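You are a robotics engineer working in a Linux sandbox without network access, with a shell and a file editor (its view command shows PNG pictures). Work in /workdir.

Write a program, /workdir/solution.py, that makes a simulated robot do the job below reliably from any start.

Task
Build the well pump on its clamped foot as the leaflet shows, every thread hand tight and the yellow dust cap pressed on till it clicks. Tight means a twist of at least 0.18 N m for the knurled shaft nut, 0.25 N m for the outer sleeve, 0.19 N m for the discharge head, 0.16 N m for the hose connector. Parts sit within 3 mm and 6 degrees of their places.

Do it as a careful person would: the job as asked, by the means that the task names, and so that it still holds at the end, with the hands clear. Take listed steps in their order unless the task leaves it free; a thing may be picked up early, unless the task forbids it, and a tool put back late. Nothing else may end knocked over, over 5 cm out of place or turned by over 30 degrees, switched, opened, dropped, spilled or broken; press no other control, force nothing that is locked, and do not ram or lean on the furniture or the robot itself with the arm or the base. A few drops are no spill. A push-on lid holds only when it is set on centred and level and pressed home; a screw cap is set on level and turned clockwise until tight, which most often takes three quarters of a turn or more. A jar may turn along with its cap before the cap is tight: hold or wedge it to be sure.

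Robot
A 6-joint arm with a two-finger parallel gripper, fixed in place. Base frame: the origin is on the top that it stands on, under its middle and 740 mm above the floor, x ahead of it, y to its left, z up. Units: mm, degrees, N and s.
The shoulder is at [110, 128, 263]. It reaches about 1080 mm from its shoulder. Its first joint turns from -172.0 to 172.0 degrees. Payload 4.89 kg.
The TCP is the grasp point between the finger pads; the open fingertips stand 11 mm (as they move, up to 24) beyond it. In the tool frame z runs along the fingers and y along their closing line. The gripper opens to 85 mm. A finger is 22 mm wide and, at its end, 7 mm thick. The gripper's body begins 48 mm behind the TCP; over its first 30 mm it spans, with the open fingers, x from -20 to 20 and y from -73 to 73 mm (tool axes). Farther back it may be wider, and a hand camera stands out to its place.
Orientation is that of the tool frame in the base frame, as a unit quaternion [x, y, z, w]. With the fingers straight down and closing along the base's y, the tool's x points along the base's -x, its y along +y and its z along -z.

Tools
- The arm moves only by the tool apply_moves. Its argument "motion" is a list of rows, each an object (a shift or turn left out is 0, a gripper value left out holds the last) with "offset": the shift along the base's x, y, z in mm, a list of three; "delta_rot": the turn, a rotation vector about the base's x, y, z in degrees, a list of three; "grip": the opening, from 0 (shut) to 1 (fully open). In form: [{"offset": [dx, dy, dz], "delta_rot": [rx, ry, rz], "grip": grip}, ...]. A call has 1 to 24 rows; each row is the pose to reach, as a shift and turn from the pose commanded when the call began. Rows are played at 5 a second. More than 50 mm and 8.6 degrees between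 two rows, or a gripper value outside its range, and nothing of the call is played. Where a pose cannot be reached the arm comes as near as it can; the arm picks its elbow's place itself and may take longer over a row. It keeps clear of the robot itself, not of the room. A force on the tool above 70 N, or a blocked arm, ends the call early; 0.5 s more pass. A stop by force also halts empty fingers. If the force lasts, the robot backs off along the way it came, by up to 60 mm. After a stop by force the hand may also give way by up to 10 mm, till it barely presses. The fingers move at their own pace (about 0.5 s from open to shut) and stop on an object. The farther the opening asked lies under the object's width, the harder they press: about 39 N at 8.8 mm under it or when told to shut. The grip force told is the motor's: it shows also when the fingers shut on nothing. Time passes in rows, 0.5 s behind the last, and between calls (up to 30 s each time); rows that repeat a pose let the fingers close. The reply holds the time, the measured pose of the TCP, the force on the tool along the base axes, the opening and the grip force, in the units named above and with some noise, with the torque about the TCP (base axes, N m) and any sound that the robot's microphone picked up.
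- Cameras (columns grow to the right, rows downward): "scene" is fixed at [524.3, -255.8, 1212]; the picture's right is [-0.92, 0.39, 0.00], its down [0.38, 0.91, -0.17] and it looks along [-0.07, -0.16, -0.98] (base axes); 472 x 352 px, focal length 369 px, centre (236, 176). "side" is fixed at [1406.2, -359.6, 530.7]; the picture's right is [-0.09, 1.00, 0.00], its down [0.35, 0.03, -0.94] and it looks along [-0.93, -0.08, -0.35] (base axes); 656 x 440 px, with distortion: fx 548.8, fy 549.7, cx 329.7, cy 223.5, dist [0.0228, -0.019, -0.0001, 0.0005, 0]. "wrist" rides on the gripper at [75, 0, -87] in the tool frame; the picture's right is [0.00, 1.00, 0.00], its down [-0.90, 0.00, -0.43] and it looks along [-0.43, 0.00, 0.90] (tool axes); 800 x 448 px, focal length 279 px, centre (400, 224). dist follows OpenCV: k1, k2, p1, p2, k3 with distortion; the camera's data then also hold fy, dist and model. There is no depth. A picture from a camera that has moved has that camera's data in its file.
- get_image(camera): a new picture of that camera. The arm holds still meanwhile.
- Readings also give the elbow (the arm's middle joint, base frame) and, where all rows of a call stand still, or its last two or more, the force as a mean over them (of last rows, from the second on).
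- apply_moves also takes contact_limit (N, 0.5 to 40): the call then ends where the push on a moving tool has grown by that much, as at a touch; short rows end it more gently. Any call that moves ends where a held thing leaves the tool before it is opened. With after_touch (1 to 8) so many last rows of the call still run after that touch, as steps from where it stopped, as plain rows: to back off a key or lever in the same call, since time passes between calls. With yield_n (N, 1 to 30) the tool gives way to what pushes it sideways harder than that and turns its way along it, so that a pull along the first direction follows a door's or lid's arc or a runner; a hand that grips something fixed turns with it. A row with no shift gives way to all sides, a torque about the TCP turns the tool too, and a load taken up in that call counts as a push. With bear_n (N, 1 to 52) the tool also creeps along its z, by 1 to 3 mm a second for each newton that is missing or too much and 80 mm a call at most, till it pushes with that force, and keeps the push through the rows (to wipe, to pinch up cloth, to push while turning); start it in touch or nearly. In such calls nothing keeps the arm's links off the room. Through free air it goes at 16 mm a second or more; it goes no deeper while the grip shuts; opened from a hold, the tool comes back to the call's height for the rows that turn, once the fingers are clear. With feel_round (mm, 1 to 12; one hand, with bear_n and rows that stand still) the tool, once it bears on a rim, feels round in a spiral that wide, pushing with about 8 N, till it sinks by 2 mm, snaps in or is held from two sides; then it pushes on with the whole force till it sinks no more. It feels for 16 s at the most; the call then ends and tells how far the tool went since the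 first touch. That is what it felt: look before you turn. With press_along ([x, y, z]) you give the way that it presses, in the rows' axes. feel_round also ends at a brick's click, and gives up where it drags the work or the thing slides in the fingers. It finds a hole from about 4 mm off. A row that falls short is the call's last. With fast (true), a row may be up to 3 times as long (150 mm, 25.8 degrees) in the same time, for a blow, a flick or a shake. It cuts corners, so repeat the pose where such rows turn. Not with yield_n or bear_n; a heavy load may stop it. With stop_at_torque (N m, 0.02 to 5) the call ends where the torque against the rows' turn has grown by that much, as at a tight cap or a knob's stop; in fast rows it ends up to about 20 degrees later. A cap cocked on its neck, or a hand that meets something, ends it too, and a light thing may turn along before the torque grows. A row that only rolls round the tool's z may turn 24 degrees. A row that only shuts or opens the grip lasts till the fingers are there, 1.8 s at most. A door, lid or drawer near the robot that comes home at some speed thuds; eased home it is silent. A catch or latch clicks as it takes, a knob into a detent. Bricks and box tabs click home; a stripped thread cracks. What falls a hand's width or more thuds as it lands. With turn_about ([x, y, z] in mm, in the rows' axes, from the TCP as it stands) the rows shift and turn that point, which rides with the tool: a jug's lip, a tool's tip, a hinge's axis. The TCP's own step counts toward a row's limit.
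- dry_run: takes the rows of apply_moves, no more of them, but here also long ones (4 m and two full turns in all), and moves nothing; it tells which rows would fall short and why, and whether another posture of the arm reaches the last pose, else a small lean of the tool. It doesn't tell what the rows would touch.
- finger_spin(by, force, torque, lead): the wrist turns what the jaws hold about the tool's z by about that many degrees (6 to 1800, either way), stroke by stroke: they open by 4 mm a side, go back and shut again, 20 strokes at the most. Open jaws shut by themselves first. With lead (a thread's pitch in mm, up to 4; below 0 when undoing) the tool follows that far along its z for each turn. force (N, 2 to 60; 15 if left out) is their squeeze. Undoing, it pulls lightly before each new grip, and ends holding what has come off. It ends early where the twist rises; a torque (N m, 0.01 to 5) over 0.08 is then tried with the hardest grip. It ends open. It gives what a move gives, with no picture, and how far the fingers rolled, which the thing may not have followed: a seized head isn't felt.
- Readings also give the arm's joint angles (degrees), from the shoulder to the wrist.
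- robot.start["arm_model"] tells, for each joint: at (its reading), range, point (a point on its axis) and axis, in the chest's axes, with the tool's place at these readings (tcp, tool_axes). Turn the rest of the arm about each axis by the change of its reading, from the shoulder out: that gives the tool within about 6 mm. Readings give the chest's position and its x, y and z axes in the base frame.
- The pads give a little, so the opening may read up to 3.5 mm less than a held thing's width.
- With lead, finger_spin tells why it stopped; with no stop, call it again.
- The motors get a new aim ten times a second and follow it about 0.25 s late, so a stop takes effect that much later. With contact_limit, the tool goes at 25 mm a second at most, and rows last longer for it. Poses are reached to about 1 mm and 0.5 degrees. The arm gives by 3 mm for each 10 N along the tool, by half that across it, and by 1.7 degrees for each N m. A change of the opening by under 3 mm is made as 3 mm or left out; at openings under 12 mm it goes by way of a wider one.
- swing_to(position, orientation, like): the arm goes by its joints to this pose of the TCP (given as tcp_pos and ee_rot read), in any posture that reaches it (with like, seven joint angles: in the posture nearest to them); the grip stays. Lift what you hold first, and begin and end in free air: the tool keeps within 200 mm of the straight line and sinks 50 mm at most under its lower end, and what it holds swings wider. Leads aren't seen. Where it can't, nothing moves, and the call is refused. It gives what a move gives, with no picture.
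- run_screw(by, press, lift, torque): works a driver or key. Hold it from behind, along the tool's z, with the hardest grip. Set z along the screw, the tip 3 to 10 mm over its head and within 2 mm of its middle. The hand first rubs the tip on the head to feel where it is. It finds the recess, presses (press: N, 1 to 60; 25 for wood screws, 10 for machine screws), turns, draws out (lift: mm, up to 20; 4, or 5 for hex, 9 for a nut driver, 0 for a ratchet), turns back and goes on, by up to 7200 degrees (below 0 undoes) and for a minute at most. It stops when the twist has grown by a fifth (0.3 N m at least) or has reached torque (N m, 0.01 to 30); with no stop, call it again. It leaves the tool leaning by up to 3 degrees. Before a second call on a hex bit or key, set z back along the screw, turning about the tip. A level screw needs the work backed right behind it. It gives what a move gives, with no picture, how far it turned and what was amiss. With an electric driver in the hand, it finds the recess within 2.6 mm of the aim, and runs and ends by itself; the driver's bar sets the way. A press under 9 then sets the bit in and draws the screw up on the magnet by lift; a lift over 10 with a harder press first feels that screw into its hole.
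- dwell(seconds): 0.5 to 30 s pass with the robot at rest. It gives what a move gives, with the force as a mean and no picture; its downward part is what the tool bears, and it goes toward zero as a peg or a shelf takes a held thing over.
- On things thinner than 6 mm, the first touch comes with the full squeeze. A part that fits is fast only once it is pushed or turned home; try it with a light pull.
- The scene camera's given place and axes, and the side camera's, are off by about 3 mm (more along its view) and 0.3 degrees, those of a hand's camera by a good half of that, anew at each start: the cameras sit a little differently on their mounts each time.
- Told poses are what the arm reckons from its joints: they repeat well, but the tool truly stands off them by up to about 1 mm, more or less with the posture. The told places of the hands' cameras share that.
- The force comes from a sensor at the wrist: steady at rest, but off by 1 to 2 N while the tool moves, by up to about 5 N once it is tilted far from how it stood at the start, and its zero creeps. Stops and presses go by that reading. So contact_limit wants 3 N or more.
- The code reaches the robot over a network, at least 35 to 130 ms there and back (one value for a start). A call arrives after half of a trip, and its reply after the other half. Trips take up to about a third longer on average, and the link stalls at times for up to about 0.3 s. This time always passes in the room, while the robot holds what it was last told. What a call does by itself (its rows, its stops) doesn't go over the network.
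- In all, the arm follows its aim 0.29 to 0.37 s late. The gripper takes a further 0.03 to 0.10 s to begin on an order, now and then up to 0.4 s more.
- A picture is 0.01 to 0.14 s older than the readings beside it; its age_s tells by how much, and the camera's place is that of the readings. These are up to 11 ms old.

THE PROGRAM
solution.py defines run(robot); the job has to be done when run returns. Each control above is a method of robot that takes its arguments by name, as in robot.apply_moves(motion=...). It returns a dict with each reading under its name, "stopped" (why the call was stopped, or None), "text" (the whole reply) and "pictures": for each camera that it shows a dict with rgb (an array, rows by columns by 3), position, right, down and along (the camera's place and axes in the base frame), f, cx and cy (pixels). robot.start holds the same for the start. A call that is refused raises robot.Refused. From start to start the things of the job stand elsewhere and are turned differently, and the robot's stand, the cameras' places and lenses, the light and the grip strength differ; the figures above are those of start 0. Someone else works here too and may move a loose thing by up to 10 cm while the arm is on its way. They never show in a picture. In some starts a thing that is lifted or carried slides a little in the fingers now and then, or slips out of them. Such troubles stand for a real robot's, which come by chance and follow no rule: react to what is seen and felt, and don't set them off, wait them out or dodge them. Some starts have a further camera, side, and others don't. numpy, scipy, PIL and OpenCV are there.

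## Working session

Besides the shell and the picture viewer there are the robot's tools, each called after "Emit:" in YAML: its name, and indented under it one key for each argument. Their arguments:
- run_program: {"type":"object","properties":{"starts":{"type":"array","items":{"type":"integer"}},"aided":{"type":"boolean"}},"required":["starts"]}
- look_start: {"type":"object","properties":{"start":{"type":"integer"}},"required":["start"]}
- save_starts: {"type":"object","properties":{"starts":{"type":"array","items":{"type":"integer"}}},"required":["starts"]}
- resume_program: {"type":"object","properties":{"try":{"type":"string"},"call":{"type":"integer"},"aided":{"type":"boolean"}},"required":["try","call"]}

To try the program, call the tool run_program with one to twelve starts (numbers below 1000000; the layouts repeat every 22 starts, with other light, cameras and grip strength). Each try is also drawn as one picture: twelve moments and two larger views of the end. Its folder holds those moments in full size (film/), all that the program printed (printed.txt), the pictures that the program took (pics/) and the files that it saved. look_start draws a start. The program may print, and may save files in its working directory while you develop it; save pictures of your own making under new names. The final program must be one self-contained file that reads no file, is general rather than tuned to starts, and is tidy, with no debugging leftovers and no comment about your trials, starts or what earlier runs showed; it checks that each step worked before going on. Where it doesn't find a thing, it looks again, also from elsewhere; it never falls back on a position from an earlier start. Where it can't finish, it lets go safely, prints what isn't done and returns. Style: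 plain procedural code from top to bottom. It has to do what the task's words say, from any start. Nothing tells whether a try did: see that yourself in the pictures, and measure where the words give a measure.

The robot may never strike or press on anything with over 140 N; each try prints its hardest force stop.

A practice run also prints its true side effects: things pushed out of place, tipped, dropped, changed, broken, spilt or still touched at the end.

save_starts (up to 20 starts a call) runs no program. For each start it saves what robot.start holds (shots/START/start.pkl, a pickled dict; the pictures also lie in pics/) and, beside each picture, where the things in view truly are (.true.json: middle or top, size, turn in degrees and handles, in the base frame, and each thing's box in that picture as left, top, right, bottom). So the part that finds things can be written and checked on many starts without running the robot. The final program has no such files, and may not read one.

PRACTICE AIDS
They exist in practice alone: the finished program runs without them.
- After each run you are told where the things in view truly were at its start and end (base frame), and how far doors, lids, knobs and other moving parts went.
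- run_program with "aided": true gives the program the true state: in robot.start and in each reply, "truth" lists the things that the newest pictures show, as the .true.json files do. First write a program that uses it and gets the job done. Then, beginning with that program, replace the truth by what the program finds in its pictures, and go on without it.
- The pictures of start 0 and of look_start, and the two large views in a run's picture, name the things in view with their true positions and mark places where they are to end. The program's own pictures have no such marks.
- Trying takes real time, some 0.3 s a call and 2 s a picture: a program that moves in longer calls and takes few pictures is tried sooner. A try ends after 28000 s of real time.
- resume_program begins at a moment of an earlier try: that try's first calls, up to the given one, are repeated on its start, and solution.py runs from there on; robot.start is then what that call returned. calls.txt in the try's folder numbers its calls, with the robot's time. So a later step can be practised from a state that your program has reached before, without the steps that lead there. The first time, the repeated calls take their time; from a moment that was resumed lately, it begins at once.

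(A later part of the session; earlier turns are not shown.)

```bash
cd /workdir && for s in 20 21; do echo "=== $s"; grep -v "no route" runs/037_start$s/printed.txt | cut -c1-220 | head -70; done
```

```text
=== 20
leaflet [  61.54 -682.94   84.75] 1.32
foot 0.95 [ 299.45 -410.51   89.  ]
calib [ 299.68 -409.42    0.26   -1.42    2.34    0.06    0.01   -0.06] res [ 0.11  0.01 -0.16 -0.11  0.02  0.13 -0.01  0.07  0.17 -0.1  -0.13  0.  ]
17 nut 1.00/1 bus 1.00/1 rin 0.99/1 imp 0.97/2 spi 0.97/2 imp 0.97/0 pop 0.97/1 imp 0.96/1 sle 0.95/2 bow 0.95/2 bow 0.94/4 imp 0.92/2 bow 0.92/4 bow 0.91/1 hea 0.90/4 cap 0.87/-1 con 0.85/1
rim [  0.11  -0.08 -11.  ] 0.26 0.83
PICK strainer ring [ 307.55 -296.56    0.  ] 300.0 -25.0 17.12
  grip [-0.7  0.9  0. ] -0.14 0.88 58.0 39.8 y 0.18
   true [-2.24  0.02 18.14] tilt 0 yaw 27.0 off axis 
DROP strainer ring from [ 300. -410.  168.] [([300.0, -410.0, 33.0], 0)]
LOST OVER PUMP strainer ring
   {'contact_limit': 4} t 101.7 [299.9, -409.8, 64.8] F [2.2, 0.3, -0.8] g 57.7 4.9 TOUCH 
  top -1.86
RETRY
    t 105.2 [299.8, -409.4, 192.3] F [1.9, 0.3, -0.6] g 85.1 0.0  ['heard: thud']
16 nut 1.00/0 bus 0.99/0 imp 0.97/2 imp 0.97/1 pop 0.97/1 spi 0.96/1 imp 0.96/1 bow 0.95/2 sle 0.94/0 bow 0.94/4 imp 0.92/1 hea 0.92/4 bow 0.92/3 bow 0.92/6 cap 0.88/-1 con 0.85/1
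17 bus 1.00/1 hea 1.00/1 nut 1.00/0 sle 1.00/2 imp 0.99/2 imp 0.99/1 pop 0.98/1 spi 0.98/1 imp 0.98/2 cap 0.97/-1 bow 0.97/2 bow 0.96/2 imp 0.96/1 bow 0.96/2 bow 0.96/2 con 0.85/1 rin 0.72/208
EXAMINED strainer ring [300.21 -11.76  66.84] tilt 73.66 low 36.49 match 0.0 4
candidate 0.98 [ 469.29 -347.56    0.  ]
EXAMINED strainer ring [ 485.84 -323.3   941.87] tilt 40.98 low 914.58 match 0.0 4
candidate 0.97 [ 546.13 -198.76    0.  ]
EXAMINED strainer ring [ 629.58 -223.84   43.05] tilt 36.64 low 17.5 match 0.74 4
EXAMINED strainer ring [ 692.62 -196.34   46.03] tilt 30.19 low 22.26 match 0.75 4
PICK strainer ring [ 697.8  -194.4    36.52] -159.48 -15.0 16.83
   bad grip t 336.4 [689.7, -197.5, 56.4] F [0.4, 0.1, 0.2] g 45.9 0.1  
RETRY
17 nut 1.00/1 bus 0.99/1 imp 0.96/2 imp 0.96/1 pop 0.96/1 imp 0.96/1 spi 0.96/1 bow 0.95/2 sle 0.94/1 bow 0.94/4 bow 0.92/3 imp 0.92/0 bow 0.91/5 hea 0.90/4 cap 0.87/-1 con 0.85/1 rin 0.68/285
EXAMINED strainer ring [ 433.4  -617.11   41.73] tilt 61.84 low 10.99 match 0.0 4
candidate 0.89 [ 556.63 -496.12    0.  ]
EXAMINED strainer ring [ 625.84 -475.78   26.74] tilt 25.95 low 4.56 match 0.76 4
EXAMINED strainer ring [ 682.02 -416.97   24.89] tilt 27.59 low 2.15 match 0.76 4
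PICK strainer ring [ 686.98 -415.8    15.14] -166.71 -15.0 17.03
   bad grip t 507.0 [679.8, -417.5, 34.9] F [-0.1, 0.2, 0.1] g 45.9 0.0  
RETRY
17 nut 1.00/1 bus 0.99/1 imp 0.97/0 pop 0.97/1 imp 0.96/1 spi 0.96/1 imp 0.96/1 sle 0.94/1 bow 0.94/2 bow 0.94/4 imp 0.92/0 bow 0.92/3 bow 0.91/1 hea 0.91/3 cap 0.87/-1 con 0.85/1 rin 0.69/285
EXAMINED strainer ring [ 552.67 -593.22  449.92] tilt 83.0 low 420.03 match 0.0 4
candidate 0.91 [ 555.32 -419.48    0.  ]
EXAMINED strainer ring [ 628.15 -406.82   33.  ] tilt 30.33 low 9.12 match 0.77 4
EXAMINED strainer ring [ 684.8  -347.95   52.95] tilt 32.27 low 28.29 match 0.75 4
PICK strainer ring [ 690.31 -345.9    43.65] -159.58 -15.0 17.11
   bad grip t 661.8 [682.6, -349.0, 63.0] F [-0.2, -0.2, 0.2] g 45.9 0.0  
RETRY
17 nut 1.00/1 bus 0.99/3 imp 0.97/1 imp 0.97/2 pop 0.96/0 imp 0.96/1 spi 0.96/1 sle 0.95/3 bow 0.95/2 bow 0.94/4 bow 0.92/3 imp 0.92/0 bow 0.91/1 hea 0.90/4 cap 0.87/-1 con 0.85/1 rin 0.67/39
17 bus 1.00/2 hea 1.00/1 nut 1.00/3 sle 1.00/3 imp 0.99/2 imp 0.98/1 spi 0.98/2 imp 0.98/1 pop 0.98/0 cap 0.97/-1 bow 0.97/2 imp 0.96/0 bow 0.96/2 bow 0.96/2 bow 0.96/2 con 0.85/2 rin 0.72/209
EXAMINED strainer ring [301.73 -10.67  66.13] tilt 74.97 low 35.84 match 0.0 4
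candidate 0.98 [ 467.43 -347.56    0.  ]
EXAMINED strainer ring [ 402.54 -207.73  488.94] tilt 60.45 low 458.35 match 0.0 4
candidate 0.95 [ 544.54 -197.54    0.  ]
EXAMINED strainer ring [ 633.74 -194.68   38.41] tilt 35.4 low 12.82 match 0.73 4
EXAMINED strainer ring [ 659.3  -205.21   49.82] tilt 34.44 low 24.91 match 0.75 4
PICK strainer ring [ 665.52 -205.42   40.75] 178.08 -15.0 16.29
   bad grip t 879.2 [656.6, -205.3, 60.0] F [-0.4, 0.9, 0.3] g 45.9 0.2  
RETRY
17 nut 1.00/1 bus 1.00/1 spi 0.97/1 imp 0.97/0 imp 0.96/2 pop 0.96/1 imp 0.95/2 sle 0.94/2 bow 0.94/2 bow 0.94/4 bow 0.92/3 imp 0.92/2 bow 0.92/5 hea 0.90/4 cap 0.86/-1 con 0.85/1 rin 0.67/38
17 bus 1.00/0 hea 1.00/1 nut 1.00/1 sle 1.00/3 imp 0.99/2 imp 0.99/1 spi 0.98/2 cap 0.98/-1 pop 0.98/1 imp 0.97/2 bow 0.97/2 bow 0.96/2 imp 0.96/1 bow 0.96/2 bow 0.95/3 con 0.85/1 rin 0.71/208
EXAMINED strainer ring [300.02 -12.    65.91] tilt 75.46 low 35.62 match 0.0 4
candidate 0.98 [ 471.36 -349.06    0.  ]
EXAMINED strainer ring [ 435.45 -336.69 1258.68] tilt 56.55 low 1228.84 match 0.0 4
candidate 0.97 [ 546.41 -199.25    0.  ]
EXAMINED strainer ring [ 628.96 -207.24   41.9 ] tilt 35.38 low 16.59 match 0.73 4
EXAMINED strainer ring [ 695.11 -177.     47.42] tilt 30.93 low 23.38 match 0.75 4
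PICK strainer ring [ 700.41 -175.05   37.98] -159.81 -15.0 16.78
   bad grip t 1114.8 [692.6, -177.3, 57.5] F [0.1, 0.2, -0.9] g 45.9 0.0  
RETRY
17 nut 1.00/1 bus 0.99/0 imp 0.97/1 imp 0.96/1 pop 0.96/0 imp 0.96/1 spi 0.96/1 sle 0.94/0 bow 0.94/2 bow 0.94/4 bow 0.93/3 imp 0.92/0 bow 0.92/1 hea 0.90/4 cap 0.87/-1 con 0.85/1 rin 0.69/284
17 bus 1.00/2 hea 1.00/2 nut 1.00/1 sle 0.99/2 imp 0.99/2 imp 0.99/1 spi 0.98/1 imp 0.98/1 pop 0.98/2 cap 0.97/-1 bow 0.97/1 imp 0.97/1 bow 0.96/2 bow 0.96/2 bow 0.95/2 con 0.85/2 rin 0.71/208
EXAMINED strainer ring [300.83 -12.64  65.63] tilt 76.48 low 35.32 match 0.0 4
candidate 0.98 [ 468.54 -346.24    0.  ]
EXAMINED strainer ring [ 409.59 -259.81   30.62] tilt 18.51 low 10.99 match 0.0 4
candidate 0.97 [ 546.51 -198.4     0.  ]
EXAMINED strainer ring [ 636.43 -210.09   38.  ] tilt 35.45 low 12.63 match 0.73 4
=== 21
leaflet [ 727.72 -341.05  178.14] 1.64
foot 0.94 [507.49 -96.77   0.48]
calib [510.41 -99.65  -0.11   1.71   0.19  -0.07  -0.01   0.07] res [-0.06  0.08  0.14 -0.08  0.03 -0.05 -0.16 -0.05 -0.09  0.05  0.14  0.06]
17 hea 0.99/2 rin 0.99/0 nut 0.98/1 pop 0.96/0 bus 0.95/1 imp 0.95/1 imp 0.94/0 bow 0.94/4 cap 0.94/-1 bow 0.94/3 bow 0.94/2 sle 0.94/5 imp 0.94/2 imp 0.93/1 bow 0.92/2 spi 0.92/2 con 0.79/2
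rim [  1.35  -0.26 -11.  ] 0.23 0.83
PICK strainer ring [ 616.21 -185.92    0.  ] 330.0 -25.0 19.97
  grip [-0.91  0.04  0.  ] -0.3 0.81 58.1 31.7 y -0.19
   true [-1.84 -0.91 18.56] tilt 0 yaw 142.0 off axis 
   {'contact_limit': 6} t 99.0 part [-0.3 -0.2 27.7] F [-0.8, -0.6, 1.3] g 58.1 31.9 TOUCH 
   {'bear_n': 8, 'feel_round': 2.5, 'press_along': [0, 0, -1]} t 105.2 part [-1.3  0.3 27.1] F [-0.1, -0.1, 0.9] g 58.1 32.0 it sank and bears again, or is held from two sides ['the tool went since the first touch: [-1.4
   felt round t 105.2 part [-1.3  0.3 27.1] F [-0.1, -0.1, 0.9] g 58.1 32.0 it sank and bears again, or is held from two sides ['the tool went since the first touch: [-1.4, 0.5, -0.4]']
   {'contact_limit': 6} t 106.2 part [-1.2  0.3 27. ] F [-0.9, -0.3, 0.8] g 58.1 32.0 TOUCH 
   {'bear_n': 8, 'feel_round': 2.5, 'press_along': [0, 0, -1]} t 111.6 part [-0.1 -0.6 26.5] F [-1.5, 0.2, 0.8] g 58.1 32.1 it sank and bears again, or is held from two sides ['the tool went since the first touch: [0.8, 
   felt round t 111.6 part [-0.1 -0.6 26.5] F [-1.5, 0.2, 0.8] g 58.1 32.1 it sank and bears again, or is held from two sides ['the tool went since the first touch: [0.8, -0.8, -0.5]']
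RETRY
PUT [ 245.85 -345.41    0.  ] 25.24 tilt 0.02
   {'contact_limit': 5} t 121.0 part [-264.5 -245.5    6. ] F [-0.9, -0.3, 0.1] g 58.1 31.8 TOUCH 
rim [  1.15  -0.46 -11.01] 0.29 0.9
PICK strainer ring [ 247.   -345.87    0.  ] 320.0 -25.0 19.24
   bad grip t 136.6 [250.7, -349.7, 27.9] F [-1.0, -0.5, 0.4] g 46.4 0.1  
RETRY
17 hea 0.99/3 nut 0.99/1 pop 0.96/0 bus 0.96/2 imp 0.94/1 bow 0.94/3 cap 0.94/-1 imp 0.94/1 sle 0.94/5 bow 0.94/2 bow 0.94/4 imp 0.94/1 imp 0.93/1 bow 0.92/5 spi 0.92/2 con 0.79/2 rin 0.68/526
not there strainer ring False 0.0
RETRY
17 hea 0.99/3 nut 0.99/2 bus 0.97/2 pop 0.96/2 imp 0.95/1 bow 0.94/3 imp 0.94/2 sle 0.94/5 imp 0.94/2 imp 0.94/1 cap 0.94/-1 bow 0.93/1 bow 0.93/2 spi 0.93/3 bow 0.93/5 con 0.79/3 rin 0.67/139
EXAMINED strainer ring [ 2884.42 -1615.19 16352.84] tilt 47.21 low 16324.26 match 0.0 4
candidate 0.87 [1069.79  163.39    0.  ]
EXAMINED strainer ring [1000.36  228.53   26.68] tilt 31.43 low 2.27 match 0.76 3
EXAMINED strainer ring [933.66 267.4   54.84] tilt 32.99 low 30.03 match 0.78 3
PICK strainer ring [939.5  268.75  45.62] 13.02 0.0 19.89
   bad grip t 304.7 [933.9, 267.3, 64.9] F [0.2, -0.5, 0.4] g 46.4 0.0  
RETRY
17 nut 0.99/2 hea 0.99/4 pop 0.96/1 imp 0.95/1 imp 0.95/1 imp 0.94/2 bow 0.94/2 sle 0.94/6 cap 0.94/-1 imp 0.94/1 bow 0.94/1 bus 0.93/2 bow 0.93/5 spi 0.93/3 bow 0.92/2 con 0.79/2 rin 0.67/66
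17 bus 1.00/1 nut 1.00/3 hea 0.99/3 imp 0.99/1 imp 0.98/1 bow 0.97/5 sle 0.97/5 bow 0.97/4 pop 0.97/2 imp 0.96/1 bow 0.96/3 bow 0.96/5 cap 0.96/-1 imp 0.95/2 spi 0.95/2 con 0.80/0 rin 0.72/278
EXAMINED strainer ring [293.16 131.22 570.7 ] tilt 66.24 low 540.08 match 0.0 4
candidate 0.97 [504.79  36.4    0.  ]
EXAMINED strainer ring [654.33  92.07  54.91] tilt 52.28 low 25.29 match 0.0 4
candidate 0.93 [1023.52  177.44    0.  ]
EXAMINED strainer ring [951.93 248.04  51.83] tilt 33.03 low 27.32 match 0.78 3
EXAMINED strainer ring [928.47 254.81  44.93] tilt 32.84 low 19.97 match 0.77 3
PICK strainer ring [934.43 254.59  35.68] 177.9 -15.0 15.76
   bad grip t 530.8 [925.5, 254.4, 55.0] F [0.7, 0.3, 0.2] g 46.4 0.0  
RETRY
17 nut 0.99/2 hea 0.99/4 bus 0.97/1 pop 0.96/1 imp 0.95/1 imp 0.95/2 bow 0.95/3 imp 0.94/1 sle 0.94/5 cap 0.94/-1 imp 0.94/1 bow 0.93/2 bow 0.93/5 spi 0.93/3 bow 0.93/2 con 0.79/3 rin 0.68/141
17 bus 1.00/1 nut 1.00/3 hea 0.99/4 imp 0.98/1 sle 0.97/5 imp 0.97/1 bow 0.97/4 bow 0.97/4 pop 0.96/1 bow 0.96/4 bow 0.96/5 imp 0.96/2 imp 0.96/1 cap 0.95/-1 spi 0.94/2 con 0.80/0 rin 0.72/280
EXAMINED strainer ring [446.28 -49.57  82.85] tilt 84.58 low 53.8 match 0.0 4
candidate 0.96 [504.72  34.06   0.  ]
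EXAMINED strainer ring [628.27 123.57  51.64] tilt 69.28 low 20.63 match 0.0 4
candidate 0.94 [590.75 112.49   0.  ]
EXAMINED strainer ring [568.22 209.45  31.52] tilt 28.26 low 8.28 match 0.74 4
EXAMINED strainer ring [557.75 225.54  29.65] tilt 23.67 low 8.32 match 0.75 4
PICK strainer ring [556.36 229.73  19.58] -71.65 -10.0 18.08
   bad grip t 762.2 [558.1, 223.7, 39.9] F [0.2, -0.4, 0.9] g 46.4 0.1  
RETRY
17 hea 0.99/3 nut 0.99/2 pop 0.96/0 bus 0.96/2 imp 0.95/1 bow 0.95/3 imp 0.95/1 cap 0.94/-1 imp 0.94/1 bow 0.94/2 imp 0.94/0 bow 0.94/3 sle 0.93/5 bow 0.92/5 spi 0.92/3 con 0.79/1 rin 0.68/527
17 bus 1.00/1 nut 1.00/1 sle 0.99/2 hea 0.99/3 imp 0.98/1 imp 0.97/1 bow 0.97/4 pop 0.97/1 bow 0.96/4 bow 0.96/4 imp 0.96/1 cap 0.95/-1 imp 0.95/1 bow 0.94/3 spi 0.94/1 con 0.80/1 rin 0.72/279
EXAMINED strainer ring [ 357.8  -159.79   30.75] tilt 74.05 low 0.18 match 0.0 4
candidate 0.94 [ 675.18 -133.04    0.  ]
EXAMINED strainer ring [ 765.38 -261.4    39.39] tilt 66.23 low 9.06 match 0.0 4
candidate 0.9 [ 533.21 -170.72    0.  ]
EXAMINED strainer ring [ 605.99 -170.52   74.41] tilt 82.48 low 44.74 match 0.0 3
candidate 0.89 [670.58 150.24   0.  ]
EXAMINED strainer ring [658.07 227.02  51.87] tilt 29.56 low 28.0 match 0.74 4
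EXAMINED strainer ring [677.76 243.51  39.85] tilt 25.4 low 17.75 match 0.74 4
PICK strainer ring [682.29 244.83  29.91] 16.36 0.0 19.84
   bad grip t 1023.6 [677.6, 243.6, 50.1] F [0.3, -0.3, 0.7] g 46.4 0.0  
RETRY
17 nut 0.99/2 hea 0.99/4 pop 0.96/1 bus 0.96/2 imp 0.95/1 imp 0.95/1 bow 0.95/3 cap 0.94/-1 sle 0.94/6 imp 0.94/2 bow 0.93/2 imp 0.93/1 bow 0.93/6 spi 0.93/3 bow 0.92/2 con 0.80/3 rin 0.67/140
17 bus 1.00/1 nut 1.00/3 hea 0.99/4 imp 0.99/1 bow 0.98/5 imp 0.98/2 sle 0.97/1 bow 0.97/4 imp 0.96/1 pop 0.96/2 bow 0.96/3 cap 0.96/-1 bow 0.96/5 imp 0.95/3 spi 0.95/3 con 0.80/1 rin 0.71/279
EXAMINED strainer ring [ 348.45 -271.48  943.09] tilt 19.26 low 923.42 match 0.0 4
```

```bash
cd /workdir && cat src/00_head.py src/05_kinds.py src/10_geom.py src/20_room.py src/30_move.py
```

```text
"""Build the four-stage well pump on its clamped foot, in the order of the leaflet.

Lengths are in mm, angles in degrees, forces in N and twists in N m; all places are in the base frame.
A pose is a pair (position, rotation matrix). A part's pose has its origin at the middle of the part's
lower end and its z along the part's axis.
"""
from types import SimpleNamespace

import cv2
import numpy as np
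from scipy import ndimage
from scipy.optimize import least_squares, minimize
from scipy.spatial.transform import Rotation

UP = np.array([0.0, 0.0, 1.0])



class Unfinished(Exception):
    """The job can't be carried on."""

# ---------------------------------------------------------------- the parts

def grid(*axes):
    return np.stack(np.meshgrid(*axes, indexing="ij"), axis=-1).reshape(-1, len(axes)).astype(float)


def circles(height, *radii):
    angles = np.arange(12) * np.pi / 6
    return np.vstack([np.column_stack([r * np.cos(angles + r), r * np.sin(angles + r), np.full(12, height)]) for r in radii])


def oblong(height, half_length, half_width):
    return np.vstack([grid(np.linspace(-half_length, half_length, 6)[1:-1], (-half_width, half_width), (height,)),
                      grid((-half_length, half_length), np.linspace(-half_width, half_width, 5)[1:-1], (height,))])


def kind(name, outline, grip, side_grip, marks, rim, **more):
    """What is known of a kind of part.

    outline: (radius, low, high) of each stretch along its axis
    grip: the width gripped as it stands, and how low the fingertips go
    side_grip: the width gripped as it lies, where along its axis, and how far past the axis the fingertips go
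    marks: (colour, points) that show on the part and round it as it waits on the mat, its own colour first
    rim: (height, radius, how the colour changes outward) of a sharp circle seen from above
    lies: it waits on its side; upright_marks then show once it has been stood up
    trust: how much its marks and its upright_marks count against those of another kind
    ends: "alike" or "shaped", or else (inner radius, outer radius, how strong a pattern, whether the upper end has it)
    steepest: the most that the hand's lean and the part's tilt may add up to when it is stood up
    """
    usual = dict(colour=marks[0][0], lies=False, upright_marks=marks, trust=(1.0, 1.0), ends="shaped", steepest=115)
    return SimpleNamespace(name=name, outline=outline, grip=grip, side_grip=side_grip, marks=marks, rim=rim,
                           height=outline[-1][2], **{**usual, **more})


RING = kind("strainer ring", [(29, 0, 22)], (58, 6), (58, 11, 9),
            [("not mat", circles(22, 28)), ("mat", circles(0, 6, 14)), ("mat", circles(22, 35, 38))],
            (22, 28.4, -1), colour="steel", ends="alike")
IMPELLER = kind("stage impeller", [(20, 0, 10.5)], (40, 1.5), (40, 5, 10),
                [("white", circles(10, 10, 17.5)), ("mat", circles(10, 23.5, 28))],
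                (10, 19.9, -1), ends=(7.5, 13, 0.07, False))
BOWL = kind("diffuser bowl", [(25.5, 0, 20)], (51, 3), (51, 10, 9),
            [("dark", circles(20, 10, 17, 24)), ("mat", circles(18, 28.5, 34))],
            (20, 6.2, 1), ends=(10, 20, 0.065, True))
SPIDER = kind("bearing spider", [(25.5, 0, 12)], (51, 1.5), (51, 6, 10),
              [("gleam", circles(12, 10.5, 23.5)), ("dim", circles(12, 3, 17)), ("mat", circles(12, 30, 34))],
              (12, 25.1, -1), ends="alike")
BUSH = kind("shaft bush", [(9, 0, 9.5), (12, 9.5, 18)], (24, 11), (24, 14, 8),
            [("white", circles(18, 9)), ("dim", circles(18, 1.5)), ("mat", circles(16, 17, 21))],
            (18, 5.7, 1), steepest=55)
NUT = kind("knurled shaft nut", [(13, 0, 10)], (26, 1.5), (26, 5, 10),
           [("brass", circles(10, 8, 11)), ("dim", circles(10, 1)), ("mat", circles(10, 17, 21))],
           (10, 4.4, 1), ends="alike")
SLEEVE = kind("outer sleeve", [(30, 0, 124)], (58, 96), (58, 72, 14),
              [("steel", oblong(55, 45, 8)), ("not mat", oblong(45, 60, 22)), ("mat", oblong(45, 69, 34))],
              (124, 28.65, -1), lies=True, trust=(1.0, 1.15), ends="alike", steepest=60,
              upright_marks=[("not mat", circles(124, 12, 24)), ("steel", circles(124, 28.3)), ("dim", circles(124, 6)),
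                             ("mat", circles(124, 35, 39))])
HEAD = kind("discharge head", [(27, 0, 9), (29, 9, 15), (23.5, 15, 35)], (42, 18), (58, 12, 9),
            [("gleam", circles(35, 17)), ("brass", circles(15, 18, 22, 26)), ("mat", circles(15, 35, 40))],
            (35, 13.4, 1), steepest=70)
POPPET = kind("valve poppet", [(12, 0, 6), (6, 6, 33)], (12, 22), (12, 22, 8),
              [("red", circles(33, 2)), ("red", circles(5, 8)), ("mat", circles(5, 16, 20))],
              (4, 11.5, (-1.5, 1.5, 0)), steepest=65)
CONNECTOR = kind("hose connector", [(12.5, 0, 8), (17.5, 8, 20), (10, 20, 43)], (21, 22), (21, 33, 8),
                 [("steel", grid((-11, -7.5, -4), (-7, 0, 7), (32,))), ("steel", grid((2, 7, 12, 18), (-4, 0, 4), (24,))),
                  ("not mat", grid((-19, -16), (-6, 0, 6), (26,))), ("mat", grid((4, 9, 14, 19), (-14, 14), (18,))),
                  ("mat", oblong(20, 27, 24))],
                 (43, 7.6, 1), lies=True, trust=(0.85, 0.9), steepest=55,
                 upright_marks=[("steel", circles(20, 13.5)), ("steel", circles(43, 8.5)), ("dim", circles(43, 2)),
                                ("mat", circles(20, 22, 26))])
CAP = kind("dust cap", [(14, 0, 17)], (27, 4), (27, 8, 8),
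           [("yellow", circles(17, 1.5)), ("yellow", circles(17, 6, 11)), ("mat", circles(15, 18, 22))],
           (16.5, 13.3, (-1.5, -0.5, 1)), ends=(0, 11.5, 0.025, False), steepest=70)
KINDS = (RING, IMPELLER, BOWL, SPIDER, BUSH, NUT, SLEEVE, HEAD, POPPET, CONNECTOR, CAP)
FOOT_MARKS = [("brass", circles(55, 14, 19)), ("steel", oblong(10, 55, 40)), ("mat", oblong(10, 66, 51))]

# ---------------------------------------------------------------- poses

def unit(v):
    return np.asarray(v, float) / np.linalg.norm(v)


def heading(angle):
    return np.array([np.cos(np.radians(angle)), np.sin(np.radians(angle)), 0.0])


def bearing(v):
    return np.degrees(np.arctan2(v[1], v[0]))


def wrap(angle, period=360.0):
    return (angle + period / 2) % period - period / 2


def turn(vector):
    return Rotation.from_rotvec(vector, degrees=True).as_matrix()


def turn_between(start, end):
    return Rotation.from_matrix(end @ start.T).as_rotvec(degrees=True)


def hand_rotation(yaw, lean=0.0):
    """Fingers down, the camera looking toward yaw. A negative lean brings the camera over the fingertips."""
    return turn(UP * yaw) @ turn([0, 180 - lean, 0])


def frame_along(axis):
    """A rotation whose z is this axis."""
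    side = np.cross(UP, axis)
    side = unit(side) if np.linalg.norm(side) > 1e-6 else np.array([0.0, 1.0, 0.0])
    return np.column_stack([np.cross(side, axis), side, axis])


def compose(a, b):
    return a[0] + a[1] @ b[0], a[1] @ b[1]


def inverse(a):
    return -a[1].T @ a[0], a[1].T


def shifted(pose, shift):
    return pose[0] + np.asarray(shift, float), pose[1]


def line_between(start, end, step, step_angle):
    """Poses on the straight way from start (left out) to end."""
    shift, spin = end[0] - start[0], turn_between(start[1], end[1])
    count = int(max(1, np.ceil(np.linalg.norm(shift) / step), np.ceil(np.linalg.norm(spin) / step_angle)))
    return [(start[0] + shift * k / count, turn(spin * k / count) @ start[1]) for k in range(1, count + 1)]


# ---------------------------------------------------------------- the arm

SHOULDER = np.array([60.0, 0.0, 263.0])
UPPER_ARM, FOREARM, WRIST_LINK, WRIST_ASIDE, HAND_LENGTH = 425.0, 392.0, 100.0, 134.0, 242.0
JOINT_LOW = np.array([-165.0, -90.0, 12.0, -60.0, 35.0, -170.0])
JOINT_HIGH = np.array([165.0, 105.0, 158.0, 267.0, 145.0, 170.0])


def arm_joints(pose):
    """The six joint angles for a tool pose in the arm's usual posture, or None where it is out of reach."""
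    place, axes = pose
    wrist = place - HAND_LENGTH * axes[:, 2] - SHOULDER
    radius = np.hypot(wrist[0], wrist[1])
    if radius < WRIST_ASIDE + 30:
        return None
    pan = bearing(wrist) - np.degrees(np.arcsin(WRIST_ASIDE / radius))
    ahead, left = heading(pan), heading(pan + 90)
    link = unit(np.cross(axes[:, 2], left))
    reach = wrist - WRIST_LINK * link
    out, rise = reach @ ahead, reach[2]
    cos_elbow = (out ** 2 + rise ** 2 - UPPER_ARM ** 2 - FOREARM ** 2) / (2 * UPPER_ARM * FOREARM)
    if abs(cos_elbow) > 1:
        return None
    elbow = np.arccos(cos_elbow)
    lift = np.arctan2(out, rise) - np.arctan2(FOREARM * np.sin(elbow), UPPER_ARM + FOREARM * cos_elbow)
    pitch = np.degrees(lift + elbow + np.arctan2(link[2], link @ ahead))
    joints = np.array([pan, np.degrees(lift), np.degrees(elbow), pitch, np.degrees(np.arccos(axes[:, 2] @ left)),
                       np.degrees(np.arctan2(link @ axes[:, 1], -link @ axes[:, 0]))])
    return joints if np.all((joints > JOINT_LOW) & (joints < JOINT_HIGH)) else None


def arm_chain(joints):
    """The tool's pose at these joint angles, and the arm's links as (end, end, radius)."""
    pan, lift, elbow, pitch, yaw, roll = joints
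    ahead, left = heading(pan), heading(pan + 90)

    def leaning(angle):
        return np.sin(np.radians(angle)) * ahead + np.cos(np.radians(angle)) * UP

    knee = SHOULDER + UPPER_ARM * leaning(lift)
    end = knee + FOREARM * leaning(lift + elbow)
    link = leaning(lift + elbow - pitch + 90)
    wrist = end + WRIST_ASIDE * left + WRIST_LINK * link
    z = np.cos(np.radians(yaw)) * left + np.sin(np.radians(yaw)) * np.cross(left, link)
    x = turn(z * roll) @ -link
    links = [(SHOULDER + 138 * left, knee + 138 * left, 62), (knee, end, 52), (end, end + WRIST_ASIDE * left, 48),
             (wrist - (WRIST_LINK + 15) * link, wrist, 46), (wrist - 15 * z, wrist + 110 * z, 44)]
    return (wrist + HAND_LENGTH * z, np.column_stack([x, np.cross(z, x), z])), links


def fingertip(gap):
    """How far the fingertips stand beyond the TCP at this opening."""
    return min(23.7, np.sqrt(57.5 ** 2 - (gap / 2 - 5.5) ** 2) - 33.1)


# ---------------------------------------------------------------- what the arm must keep clear of

def cylinder(pose, radius, low, high):
    return compose(pose, (UP * (low + high) / 2, np.eye(3))), np.array([radius, (high - low) / 2])


def box(pose, low, high):
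    low, high = np.array(low, float), np.array(high, float)
    return compose(pose, ((low + high) / 2, np.eye(3))), (high - low) / 2


def standing_at(x, y, yaw=0.0):
    return np.array([x, y, 0.0]), turn(UP * yaw)


ROBOT_STAND = [box(standing_at(0, 0), (-122, -224, 74), (162, 224, 116)), cylinder(standing_at(60, 0), 112, 0, 80),
               cylinder(standing_at(60, 0), 78, 0, 345), cylinder(standing_at(-79, -174), 27, 100, 1500)]


def distance_to(points, solid):
    (centre, axes), half = solid
    local = np.abs((points - centre) @ axes)
    if len(half) == 2:
        local = np.column_stack([np.hypot(local[:, 0], local[:, 1]), local[:, 2]])
    beyond = local - half
    return np.linalg.norm(np.maximum(beyond, 0), axis=1) + np.minimum(beyond.max(axis=1), 0)


def clearance(balls, solids):
    """The least gap between any ball (x, y, z, radius) and any solid."""
    return min([np.min(distance_to(balls[:, :3], solid) - balls[:, 3]) for solid in solids], default=1000.0)


def moved_balls(balls, pose):
    return np.column_stack([pose[0] + balls[:, :3] @ pose[1].T, balls[:, 3]])


def ball_row(start, end, radius):
    count = int(np.linalg.norm(np.subtract(end, start)) / (0.8 * radius)) + 2
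    return np.column_stack([np.linspace(start, end, count), np.full(count, radius)])


def hand_balls(gap):
    """The gripper and its camera at this opening, as balls in the tool frame."""
    tip, side = fingertip(gap), gap / 2
    rows = [ball_row((0, 0, -104), (0, 0, -135), 38), ball_row((-34, 0, -97), (-34, 0, -120), 25),
            ball_row((40, 0, -118), (70, 0, -108), 11), ball_row((80, 0, -98), (82, 0, -104), 20)]
    for y in (-1, 1):
        rows.append(ball_row((0, 0, -75), (0, y * 32, -82), 20))
        for x in (-1, 1):
            rows += [ball_row((x * 8, y * (side + 3.5), tip - 3), (x * 8, y * (side + 3.5), tip - 36), 3.6),
                     ball_row((x * 7, y * (side + 7), tip - 27), (x * 7, y * (side + 24), tip - 50), 7),
                     ball_row((x * 7, y * (side + 24), tip - 50), (x * 7, y * (54 + gap / 9), -64 - gap / 4), 9),
                     ball_row((x * 13, y * (side + 7), tip - 44), (x * 13, y * 13, -77), 7)]
    return np.vstack(rows)


def part_solids(part):
    return [cylinder(part.pose, *section) for section in part.kind.outline]


def part_balls(kind):
    """A part's outline as points in its own frame."""
    rim = np.array([heading(angle) for angle in range(0, 360, 30)])
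    points = [rim * radius + UP * z for radius, low, high in kind.outline
              for z in np.linspace(low, high, 2 + int((high - low) / 15))]
    return np.column_stack([np.vstack(points), np.zeros(12 * len(points))])


def fixed_solids(cell):
    solids = ROBOT_STAND + cell.scenery
    if cell.foot is not None:
        solids = solids + [box(cell.foot, (-62, -47, 0), (62, 47, 10)), box(cell.foot, (-54, -14, 0), (54, 14, 23))]
        solids += [cylinder(cell.foot, *section) for section in cell.pump]
    return solids


def all_solids(cell, without=None):
    return fixed_solids(cell) + [solid for part in cell.parts if part is not without and part is not cell.held
                                 for solid in part_solids(part)]


def room_at(pose, balls, solids):
    """How much room the hand (these balls) and the arm have at a tool pose; far below zero where it is out of reach."""
    joints = arm_joints(pose)
    if joints is None:
        return -1000.0
    hand = moved_balls(balls, pose)
    links = [ball_row(*link) for link in arm_chain(joints)[1]]
    arm, wrist = np.vstack(links), np.vstack(links[3:] + [hand])
    long_links = np.vstack(links[:2])
    gaps = np.linalg.norm(wrist[:, None, :3] - long_links[None, :, :3], axis=2) - wrist[:, 3:] - long_links[:, 3]
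    bulky = np.vstack([hand[hand[:, 3] > 8], arm])
    return min(clearance(hand, solids), clearance(np.vstack(links[2:]), solids) - 5,
               clearance(long_links, solids[3:]) - 5, np.min(bulky[:, 2] - bulky[:, 3]), gaps.min() + 10)


# ---------------------------------------------------------------- moving

ROUTE_HEIGHTS = ((0, 0), (110, 110), (150, 150), (110, 250), (200, 200), (150, 300), (250, 250), (300, 300), (350, 350),
                 (420, 420), (520, 520))


def note(cell, reply):
    cell.reply = reply
    cell.tool = np.array(reply["tcp_pos"], float), Rotation.from_quat(reply["ee_rot"]).as_matrix()
    cell.force = np.array(reply["contact_force"], float)
    cell.gap = float(reply["finger_gap"])
    cell.clicks += any(line.startswith("heard") and ("snap" in line or "click" in line) for line in reply["text"].split("\n"))


def play(cell, poses, gap=None, **options):
    """Run the tool through these poses. False if something stopped it."""
    for first in range(0, len(poses), 20):
        chunk = poses[first:first + 20]
        rows = [{"offset": (place - cell.aim[0]).tolist(), "delta_rot": turn_between(cell.aim[1], axes).tolist()}
                for place, axes in chunk]
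        if gap is not None:
            rows = [dict(row, grip=float(np.clip(gap / 85, 0, 1))) for row in rows]
        note(cell, cell.robot.apply_moves(motion=rows, **options))
        log_move(cell, options)  #DBG
        stopped = cell.reply["stopped"] or "out of reach" in cell.reply["text"]
        cell.aim = cell.tool if stopped or "bear_n" in options else chunk[-1]
        if stopped:
            return False
    return True


def trim_aim(cell):
    """In free air, draw the reckoned commanded pose toward the measured one; the joints' sticking averages out."""
    spin = turn_between(cell.aim[1], cell.tool[1])
    cell.aim = cell.aim[0] + 0.4 * (cell.tool[0] - cell.aim[0]), turn(0.4 * spin) @ cell.aim[1]


def glide(cell, goal, gap=None, step=40):
    """A straight move through free air."""
    arrived = play(cell, line_between(cell.aim, goal, step, 8) + [goal], gap)
    trim_aim(cell)
    return arrived


def feel_toward(cell, goal, limit):
    """A slow straight move that ends at a push of this many newtons. False if it touched something."""
    return play(cell, line_between(cell.aim, goal, 10, 4), contact_limit=limit)


def set_gap(cell, gap):
    play(cell, [cell.aim] * 2, gap)


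def carried_balls(gap, held):
    balls = hand_balls(gap)
    return balls if held is None else np.vstack([balls, moved_balls(part_balls(held.kind), held.in_hand)])


def raised(pose, height):
    """The pose lifted to this height, and drawn toward the robot as far as the reach asks."""
    inward = unit((SHOULDER - pose[0]) * [1, 1, 0])
    for pull in range(0, 300, 20):
        higher = shifted(pose, UP * max(0, height - pose[0][2]) + inward * pull)
        if arm_joints(higher) is not None:
            return higher
    return pose


def swing_between(start, end):
    """Poses on the way from start to end on which every joint turns evenly."""
    first, last = arm_joints(start), arm_joints(end)
    if first is None or last is None:
        return line_between(start, end, 40, 7)
    for count in range(1 + int(np.abs(last - first).max() / 7), 200):
        poses = [start] + [arm_chain(first + (last - first) * k / count)[0] for k in range(1, count)] + [end]
        if all(len(line_between(a, b, 45, 8)) == 1 for a, b in zip(poses, poses[1:])):
            return poses[1:]


def find_route(start, goal, balls, solids):
    """The lowest way from start to goal that keeps well clear of everything, as poses; None if there is none."""
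    best, best_room = None, 2.0
    for heights in ROUTE_HEIGHTS:
        leave, arrive = raised(start, heights[0]), raised(goal, heights[1])
        across = swing_between(leave, arrive)
        ends = [line_between(start, leave, 40, 8), line_between(arrive, goal, 40, 8)]
        room = route_room([leave] + across, balls, solids, 25)
        room = min(room, 5 * route_room([start] + ends[0], balls, solids, 5),
                   5 * route_room([arrive] + ends[1], balls, solids, 5))
        if room > best_room + 1:
            best, best_room = (ends[0] if leave[0][2] > start[0][2] else []) + across + ends[1], room
        if room >= 25:
            break
    return best


def route_room(poses, balls, solids, enough):
    """The least room along a way, counted up to enough."""
    room = enough
    for start, end in zip(poses, poses[1:]):
        for pose in line_between(start, end, 20, 5):
            room = min(room, room_at(pose, balls, solids), np.min(moved_balls(balls, pose)[:, 2]) + 5)
            if room < 0:
                return room
    return room


def ease_out(cell, balls, solids):
    """From a cramped pose, make the short move that gains the most room."""
    level = turn_between(cell.aim[1], hand_rotation(bearing(cell.aim[1][:, 1]) - 90))
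    goals = [(cell.aim[0] + shift, turn(level * share) @ cell.aim[1])
             for shift in grid((0, -25, 25), (0, -25, 25), (25, 0)) for share in (0, 0.3)]

    def merit(goal):
        rooms = [min(room_at(pose, balls, solids), 15) for pose in line_between(cell.aim, goal, 8, 4)]
        return min(rooms) + rooms[-1]

    log('easing out', cell.aim[0], room_at(cell.aim, balls, solids))  #DBG
    feel_toward(cell, max(goals, key=merit), 10)


def travel(cell, goal, gap=None):
    """Go to a pose on a planned way. False if the arm didn't get there or lost its load."""
    balls, solids = carried_balls(max(cell.gap, gap or 0), cell.held), all_solids(cell, cell.held)
    route = find_route(cell.aim, goal, balls, solids)
    if route is None and room_at(cell.aim, balls, solids) < 3:
        ease_out(cell, balls, solids)
        route = find_route(cell.aim, goal, balls, solids)
    if route is None:
        log('no route', cell.aim[0], goal[0])  #DBG
        return False
    arrived = play(cell, route, gap)
    trim_aim(cell)
    return arrived and np.linalg.norm(cell.tool[0] - goal[0]) < 8
```

```bash
cd /workdir && cat src/40_see.py src/42_bench.py src/43_find.py
```

```text
# ---------------------------------------------------------------- pictures

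MAT_COLOUR = np.array([74.0, 116.0, 94.0])


def as_view(picture):
    """A picture with its camera's pose, its colours balanced on the bench's green mat."""
    axes = np.column_stack([picture["right"], picture["down"], picture["along"]]).astype(float)
    rgb = np.asarray(picture["rgb"], np.float32)
    red, green, blue = cv2.split(cv2.blur(rgb, (3, 3)) + 4)
    greenish = (green > 1.2 * red) & (green > 1.05 * blue) & (green > 40)
    mat = np.median(rgb[greenish], axis=0) if greenish.mean() > 0.02 else MAT_COLOUR
    told = np.array(picture["position"], float), axes
    return SimpleNamespace(rgb=(rgb * (MAT_COLOUR / mat)).astype(np.float32), told=told, camera=told,
                           focal=np.array([picture["f"], picture.get("fy", picture["f"])], float),
                           centre=np.array([picture["cx"], picture["cy"]], float))


def project(view, points):
    local = (points - view.camera[0]) @ view.camera[1]
    return view.centre + view.focal * local[..., :2] / np.maximum(local[..., 2:], 1.0)


def sight_lines(view, pixels):
    flat = (np.asarray(pixels, float) - view.centre) / view.focal
    return np.concatenate([flat, np.ones_like(flat[..., :1])], axis=-1) @ view.camera[1].T


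def on_level(view, pixels, height):
    """Where these pixels lie on the level plane at this height."""
    lines = sight_lines(view, pixels)
    return view.camera[0] + lines * (height - view.camera[0][2]) / np.minimum(lines[..., 2:], -0.05)


def sample(view, image, points):
    """An image's values where these points show; zero outside the picture."""
    pixels = project(view, points).astype(np.float32).reshape(-1, 2)
    rows = np.resize(pixels, (len(pixels) // 1024 + 1, 1024, 2))
    values = cv2.remap(image, rows, None, cv2.INTER_LINEAR).reshape((-1,) + image.shape[2:])
    return values[:len(pixels)].reshape(points.shape[:-1] + image.shape[2:])


def ramp(value, low, high):
    return np.clip((value - low) / (high - low), 0, 1)


def colours(rgb):
    """How well each pixel fits each of the job's colours, from 0 to 1."""
    red, green, blue = np.moveaxis(rgb + 6, -1, 0)
    cool, warm, light = np.log(green / red), np.log(green / blue), (red + green + blue) / 3
    plain = ramp(np.abs(cool - 0.03), 0.26, 0.14) * ramp(np.abs(warm - 0.04), 0.3, 0.16)
    mat = ramp(cool, 0.16, 0.3) * ramp(warm, 0.02, 0.09) * ramp(warm, 0.45, 0.3) * ramp(green, 22, 36)
    white = plain * ramp(light, 125, 170)
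    brass = ramp(cool, 0.18, 0.02) * ramp(cool, -0.6, -0.4) * ramp(warm, 0.22, 0.42)
    return {"mat": mat, "not mat": 1 - mat, "white": white, "brass": brass,
            "gleam": np.maximum(white, brass * ramp(light, 60, 85)),
            "paper": plain * ramp(light, 110, 150),
            "dark": plain * ramp(light, 115, 80),
            "steel": plain * ramp(light, 50, 80),
            "dim": ramp(light, 110, 75),
            "yellow": ramp(cool, -0.6, -0.4) * ramp(warm, 0.6, 0.9) * ramp(light, 90, 115),
            "red": ramp(cool, -0.4, -0.7) * ramp(warm, 0.5, 0.3)}


def tints(view):
    if not hasattr(view, "tints"):
        view.tints = colours(cv2.GaussianBlur(view.rgb, (0, 0), 0.6))
    return view.tints


def placed(points, spots):
    """The points of a model at each of many spots (x, y, yaw) on the bench."""
    cos, sin = np.cos(np.radians(spots[:, 2:])), np.sin(np.radians(spots[:, 2:]))
    x, y, z = points.T
    return np.stack([spots[:, :1] + cos * x - sin * y, spots[:, 1:2] + sin * x + cos * y, z + 0 * cos], axis=-1)


def best_spot(score, spots, steps):
    """The spot that scores best, refined from the best of these in ever smaller steps, and its score."""
    scores = np.concatenate([score(spots[k:k + 4000]) for k in range(0, len(spots), 4000)])
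    nudges = grid(*[(-1, -0.5, 0, 0.5, 1) if step else (0,) for step in steps]) * steps
    for scale in (1, 1, 0.5, 0.25, 0.12):
        spots = spots[np.argmax(scores)] + nudges * scale
        scores = score(spots)
    return spots[np.argmax(scores)], scores.max()


def rim_points(view, pose, rim, reach):
    """Points, in a part's frame, of the sharpest edges near a rim: (height, radius, how the colour changes outward)."""
    height, radius, change = rim
    spokes = np.array([heading(angle) for angle in range(0, 360, 5)])
    steps = np.arange(-reach - 0.3, reach + 0.31, 0.1)
    points = spokes[:, None] * (radius + steps)[:, None] + UP * height
    shades = (sample(view, view.rgb, pose[0] + points @ pose[1].T) * change).mean(axis=2)
    slopes = ndimage.gaussian_filter1d(shades, 3, axis=1, order=1, mode="nearest")
    sharpest = slopes.argmax(axis=1)
    clear = (slopes.max(axis=1) > 0.5) & (sharpest > 2) & (sharpest < len(steps) - 3)
    return points[np.arange(len(spokes)), sharpest][clear]


def fit_rim(view, pose, rim, reaches=(3.0, 1.5, 0.9)):
    """A part's pose slid across its axis to fit a rim, the rim's radius, and the share of the rim that showed."""
    circle = np.array([0.0, 0.0, rim[1]])
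    for reach in reaches:
        points = rim_points(view, pose, rim, reach)[:, :2]
        if len(points) < 10:
            return pose, rim[1], 0.0
        slack = 0.1 if reach == reaches[-1] else 3.0

        def misses(circle):
            return np.append(np.linalg.norm(points - circle[:2], axis=1) - circle[2], slack * (circle[2] - rim[1]))

        circle = least_squares(misses, [0.0, 0.0, rim[1]], loss="soft_l1", f_scale=0.1).x
        circle = least_squares(misses, circle, loss="cauchy", f_scale=0.15).x
        pose = compose(pose, (circle * [1, 1, 0], np.eye(3)))
    return pose, circle[2], np.sum(np.abs(misses(circle)[:-1]) < 0.3) / 72


def corner_bearing(view, centre, radius, change=1):
    """Which way a corner of a hexagon points, and how plainly, given how the colour changes outward."""
    angles = np.arange(0, 360, 3)
    spokes = np.array([heading(angle) for angle in angles])
    shades = sum(sample(view, view.rgb, centre + spokes * radius * scale) for scale in (0.94, 1, 1.06))
    shades = (shades * change).mean(axis=1)
    wave = -np.mean(shades * np.exp(6j * np.radians(angles))) / 3
    return np.degrees(np.angle(wave)) / 6, abs(wave)

# ---------------------------------------------------------------- the bench and the leaflet

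LEAFLET_SIZE, LEAFLET_LEAN = np.array([211.0, 305.0]), 29.0


def bench_mask(view):
    """The largest stretch of mat in a picture."""
    labels, count = ndimage.label(ndimage.binary_opening(tints(view)["mat"] > 0.6, iterations=2))
    return labels == 1 + np.argmax(np.bincount(labels.ravel(), minlength=2)[1:])


def loose_things(view):
    """Rough places of the patches that the mat surrounds."""
    mat = bench_mask(view)
    labels, count = ndimage.label(ndimage.binary_fill_holes(mat) & (tints(view)["mat"] < 0.2))
    middles = ndimage.center_of_mass(labels > 0, labels, [k for k in range(1, count + 1) if np.sum(labels == k) > 12])
    return on_level(view, np.reshape(middles, (-1, 2))[:, ::-1], 10)


def find_leaflet(views, middle):
    """The pose of the middle of the leaflet's lower edge, with y pointing behind it."""
    half, tall = LEAFLET_SIZE

    def on_sheet(points):
        return np.insert(points, 1, 0, axis=1) @ turn([-LEAFLET_LEAN, 0, 0]).T + UP * 5

    def frame(margin):
        across, up = np.linspace(-half, half, 8) * 0.9, tall * np.array([0.05, 0.15, 0.3, 0.55, 0.85])
        return on_sheet(np.vstack([grid(across, (-margin, tall + margin)), grid((-half - margin, half + margin), up)]))

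    inside, around = np.vstack([frame(-9), on_sheet(grid((-130, 0, 130), (70, 150)))]), frame(9)
    layers = []
    for view in views:
        sheet = cv2.morphologyEx(tints(view)["paper"], cv2.MORPH_CLOSE, np.ones((7, 7)))
        printed = ramp(cv2.blur(sheet - tints(view)["paper"], (21, 21)), 0, 0.08)
        layers.append((view, (sheet * (0.3 + 0.7 * printed) - tints(view)["mat"]).astype(np.float32)))

    def score(spots):
        return sum(sample(view, layer, placed(inside, spots)).mean(axis=1)
                   - 0.8 * sample(view, layer, placed(around, spots)).mean(axis=1) for view, layer in layers)

    spots = grid(np.arange(-640, 641, 20), np.arange(-640, 641, 20), np.arange(0, 360, 7.5))
    behind = -spots[:, 0] * np.sin(np.radians(spots[:, 2])) + spots[:, 1] * np.cos(np.radians(spots[:, 2]))
    facing = (behind > 100) & (behind > 0.5 * np.hypot(spots[:, 0], spots[:, 1]))
    spot, fit = best_spot(score, spots[facing] + [middle[0], middle[1], 0], (20, 20, 6))
    log('leaflet', spot, fit)  #DBG
    return standing_at(*spot)

# ---------------------------------------------------------------- finding the parts

def likeness(views, marks, spots):
    """How well a thing's marks show at each spot, from 0 to 1, in the two views that show them best."""
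    scores = np.ones((len(views), len(spots)))
    for colour, points in marks:
        there = placed(points, spots)
        scores *= [sample(view, tints(view)[colour], there).mean(axis=1) for view in views]
    return np.sort(scores ** (1 / len(marks)), axis=0)[-2:].mean(axis=0)


def sightings(views, marks, places, most, yaws=(0,)):
    """The best few (score, spot), best first, for a thing with these marks near these places."""
    spots = places * [1, 1, 0]
    spots = spots[likeness(views, marks[:1], spots) > 0.3]
    spots = spots[likeness(views, marks[-1:], spots) > 0.25]
    spots = np.vstack([spots + [0, 0, yaw] for yaw in yaws])
    scores, found = likeness(views, marks, spots), []
    while len(found) < most and len(spots):
        best = spots[np.argmax(scores)]
        spot, score = best_spot(lambda trials: likeness(views, marks, trials), best[None], (3, 3, 8 * (len(yaws) > 1)))
        found.append((score, spot))
        apart = np.linalg.norm(spots[:, :2] - best[:2], axis=1) > 25
        spots, scores = spots[apart], scores[apart]
    return sorted(found, key=lambda entry: -entry[0])


def part_at(kind, spot):
    """A part settled as it usually waits on the mat; the long ones lie, with their upper end toward the spot's yaw."""
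    if not kind.lies:
        return SimpleNamespace(kind=kind, pose=standing_at(*spot), settled=True)
    axis = heading(spot[2])
    middle = np.array([spot[0], spot[1], 29.5 if kind is SLEEVE else 16])
    return SimpleNamespace(kind=kind, pose=(middle - axis * kind.height / 2, frame_along(axis)), settled=True)


def middle_of(part):
    return part.pose[0] + part.pose[1][:, 2] * part.kind.height / 2


def tilt_of(part):
    return np.degrees(np.arccos(np.clip(part.pose[1][2, 2], -1, 1)))


def lowest_of(part):
    return np.min(moved_balls(part_balls(part.kind), part.pose)[:, 2])


def stands(part):
    """Whether a part stands upright on the mat."""
    return tilt_of(part) < 3 and abs(part.pose[0][2]) < 3


def forget(cell, part):
    cell.parts = [other for other in cell.parts if other is not part]


def bench_places(cell, step):
    """Places on the bench in front of the leaflet."""
    along = (cell.middle - cell.leaflet[0]) @ cell.leaflet[1][:, 0]
    places = grid(np.arange(along - 750, along + 750, step), np.arange(-580, 60, step), (0,))
    return cell.leaflet[0] + places @ cell.leaflet[1].T


def mat_places(cell, views):
    """Places within easy reach, and how much of what lies round each is mat."""
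    places = bench_places(cell, 30)
    reach = np.linalg.norm((places - SHOULDER)[:, :2], axis=1)
    places = places[(reach > 360) & (reach < 760)]
    around = places[:, None] + circles(0, 45, 95)
    shares = [sample(view, ndimage.binary_fill_holes(bench_mask(view)).astype(np.float32), around) for view in views]
    return places, np.max(shares, axis=0).mean(axis=1)


def find_parts(cell, views):
    """The parts still to be fitted that these views show; each thing goes to the kind that it is most like."""
    places = bench_places(cell, 5)
    for solid in fixed_solids(cell):
        places = places[distance_to(places + UP * 5, solid) > 4]
    wanted = [step.kind.name for step in cell.steps]
    yaws = {SLEEVE.name: range(0, 180, 15), CONNECTOR.name: range(0, 360, 20)}
    found = [(score * kind.trust[0], part_at(kind, spot)) for kind in KINDS if kind.name in wanted
             for score, spot in sightings(views, kind.marks, places, 2 * wanted.count(kind.name) + 3, yaws.get(kind.name, (0,)))
             if score > 0.62]
    kind = cell.steps[0].kind
    if kind.lies:
        found += [(score * kind.trust[1], SimpleNamespace(kind=kind, pose=standing_at(*spot)))
                  for score, spot in sightings(views, kind.upright_marks, places, 3) if score > 0.68]
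    parts = []
    for score, part in sorted(found, key=lambda entry: -entry[0]):
        body = moved_balls(part_balls(part.kind), part.pose)
        taken = [solid for other in parts for solid in part_solids(other)]
        inside = clearance(np.append(middle_of(part), 0)[None], taken) < 6 or clearance(body, taken) < -8
        if part.kind.name in wanted and not inside:
            wanted.remove(part.kind.name)
            part.settled = part.kind is SLEEVE or part.kind.name not in cell.dropped
            parts.append(part)
            part.score = score  #DBG
    return parts


def edge_bearing(view, spot, half_length, half_width, height):
    """The yaw near the spot's that runs along and across the straight edges of a thing."""
    along, across = np.arange(-half_length, half_length, 0.5), np.arange(-half_width, half_width, 0.5)
    shades = sample(view, view.rgb, placed(grid(along, across, (height,)), spot[None])[0]).mean(axis=1)
    shades = shades.reshape(len(along), len(across))
    slope = ndimage.gaussian_filter(shades, 2, order=(1, 0)) + 1j * ndimage.gaussian_filter(shades, 2, order=(0, 1))
    slope = slope[5:-5, 5:-5]
    return spot[2] + np.degrees(np.angle(np.sum(slope ** 4 / (np.abs(slope) ** 2.5 + 1e-6)))) / 4


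def sleeve_ends(view, spot):
    """The lying sleeve's spot, from its two ends and the seam of the band at its lower end, and how plainly they show."""
    along, across = np.arange(-85, 85.1, 0.25), np.arange(-20, 21, 2.0)
    points = grid(along, across, (0,))
    points[:, 2] = 29.5 + np.sqrt(29 ** 2 - points[:, 1] ** 2)
    shades = np.log(sample(view, view.rgb, placed(points, spot[None])[0]) + 10).reshape(len(along), len(across), 3)
    edges = np.sqrt(np.linalg.norm(ndimage.gaussian_filter1d(shades, 2, axis=0, order=1), axis=2)).mean(axis=1)
    edges = ndimage.gaussian_filter1d(edges, 2)
    trials = grid(np.arange(-20, 20.1, 0.25), (1, -1))
    low, seam, plain, high = (np.interp(trials[:, 0] + trials[:, 1] * at, along, edges) for at in (-61.7, -54.3, 54.3, 61.7))
    scores = np.cbrt(np.maximum(low - plain, 0) * np.maximum(seam - plain, 0) * np.maximum(high - plain, 0))
    shift, way = trials[np.argmax(scores)]
    return spot + heading(spot[2]) * shift + [0, 0, 90 - 90 * way], scores.max()


def fit_lying(view, part):
    """A lying part's place and direction from a close picture, and how like it the picture is."""
    kind, middle = part.kind, middle_of(part)
    spot = np.array([middle[0], middle[1], bearing(part.pose[1][:, 2])])
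    nudges = grid(np.arange(-9, 9.1, 0.75), np.arange(-9, 9.1, 0.75), (0,))
    for _ in range(3):
        spot[2] = edge_bearing(view, spot, *((48, 22, 52) if kind is SLEEVE else (23, 13, 29)))
        scores = likeness([view], kind.marks, spot + nudges)
        spot = spot + np.average(nudges, axis=0, weights=np.exp(80 * (scores - scores.max())))
    if kind is SLEEVE:
        spot, plain = sleeve_ends(view, spot)
        log('band', spot, plain)  #DBG
        return part_at(kind, spot).pose, 4 * plain
    return part_at(kind, spot).pose, scores.max()
```

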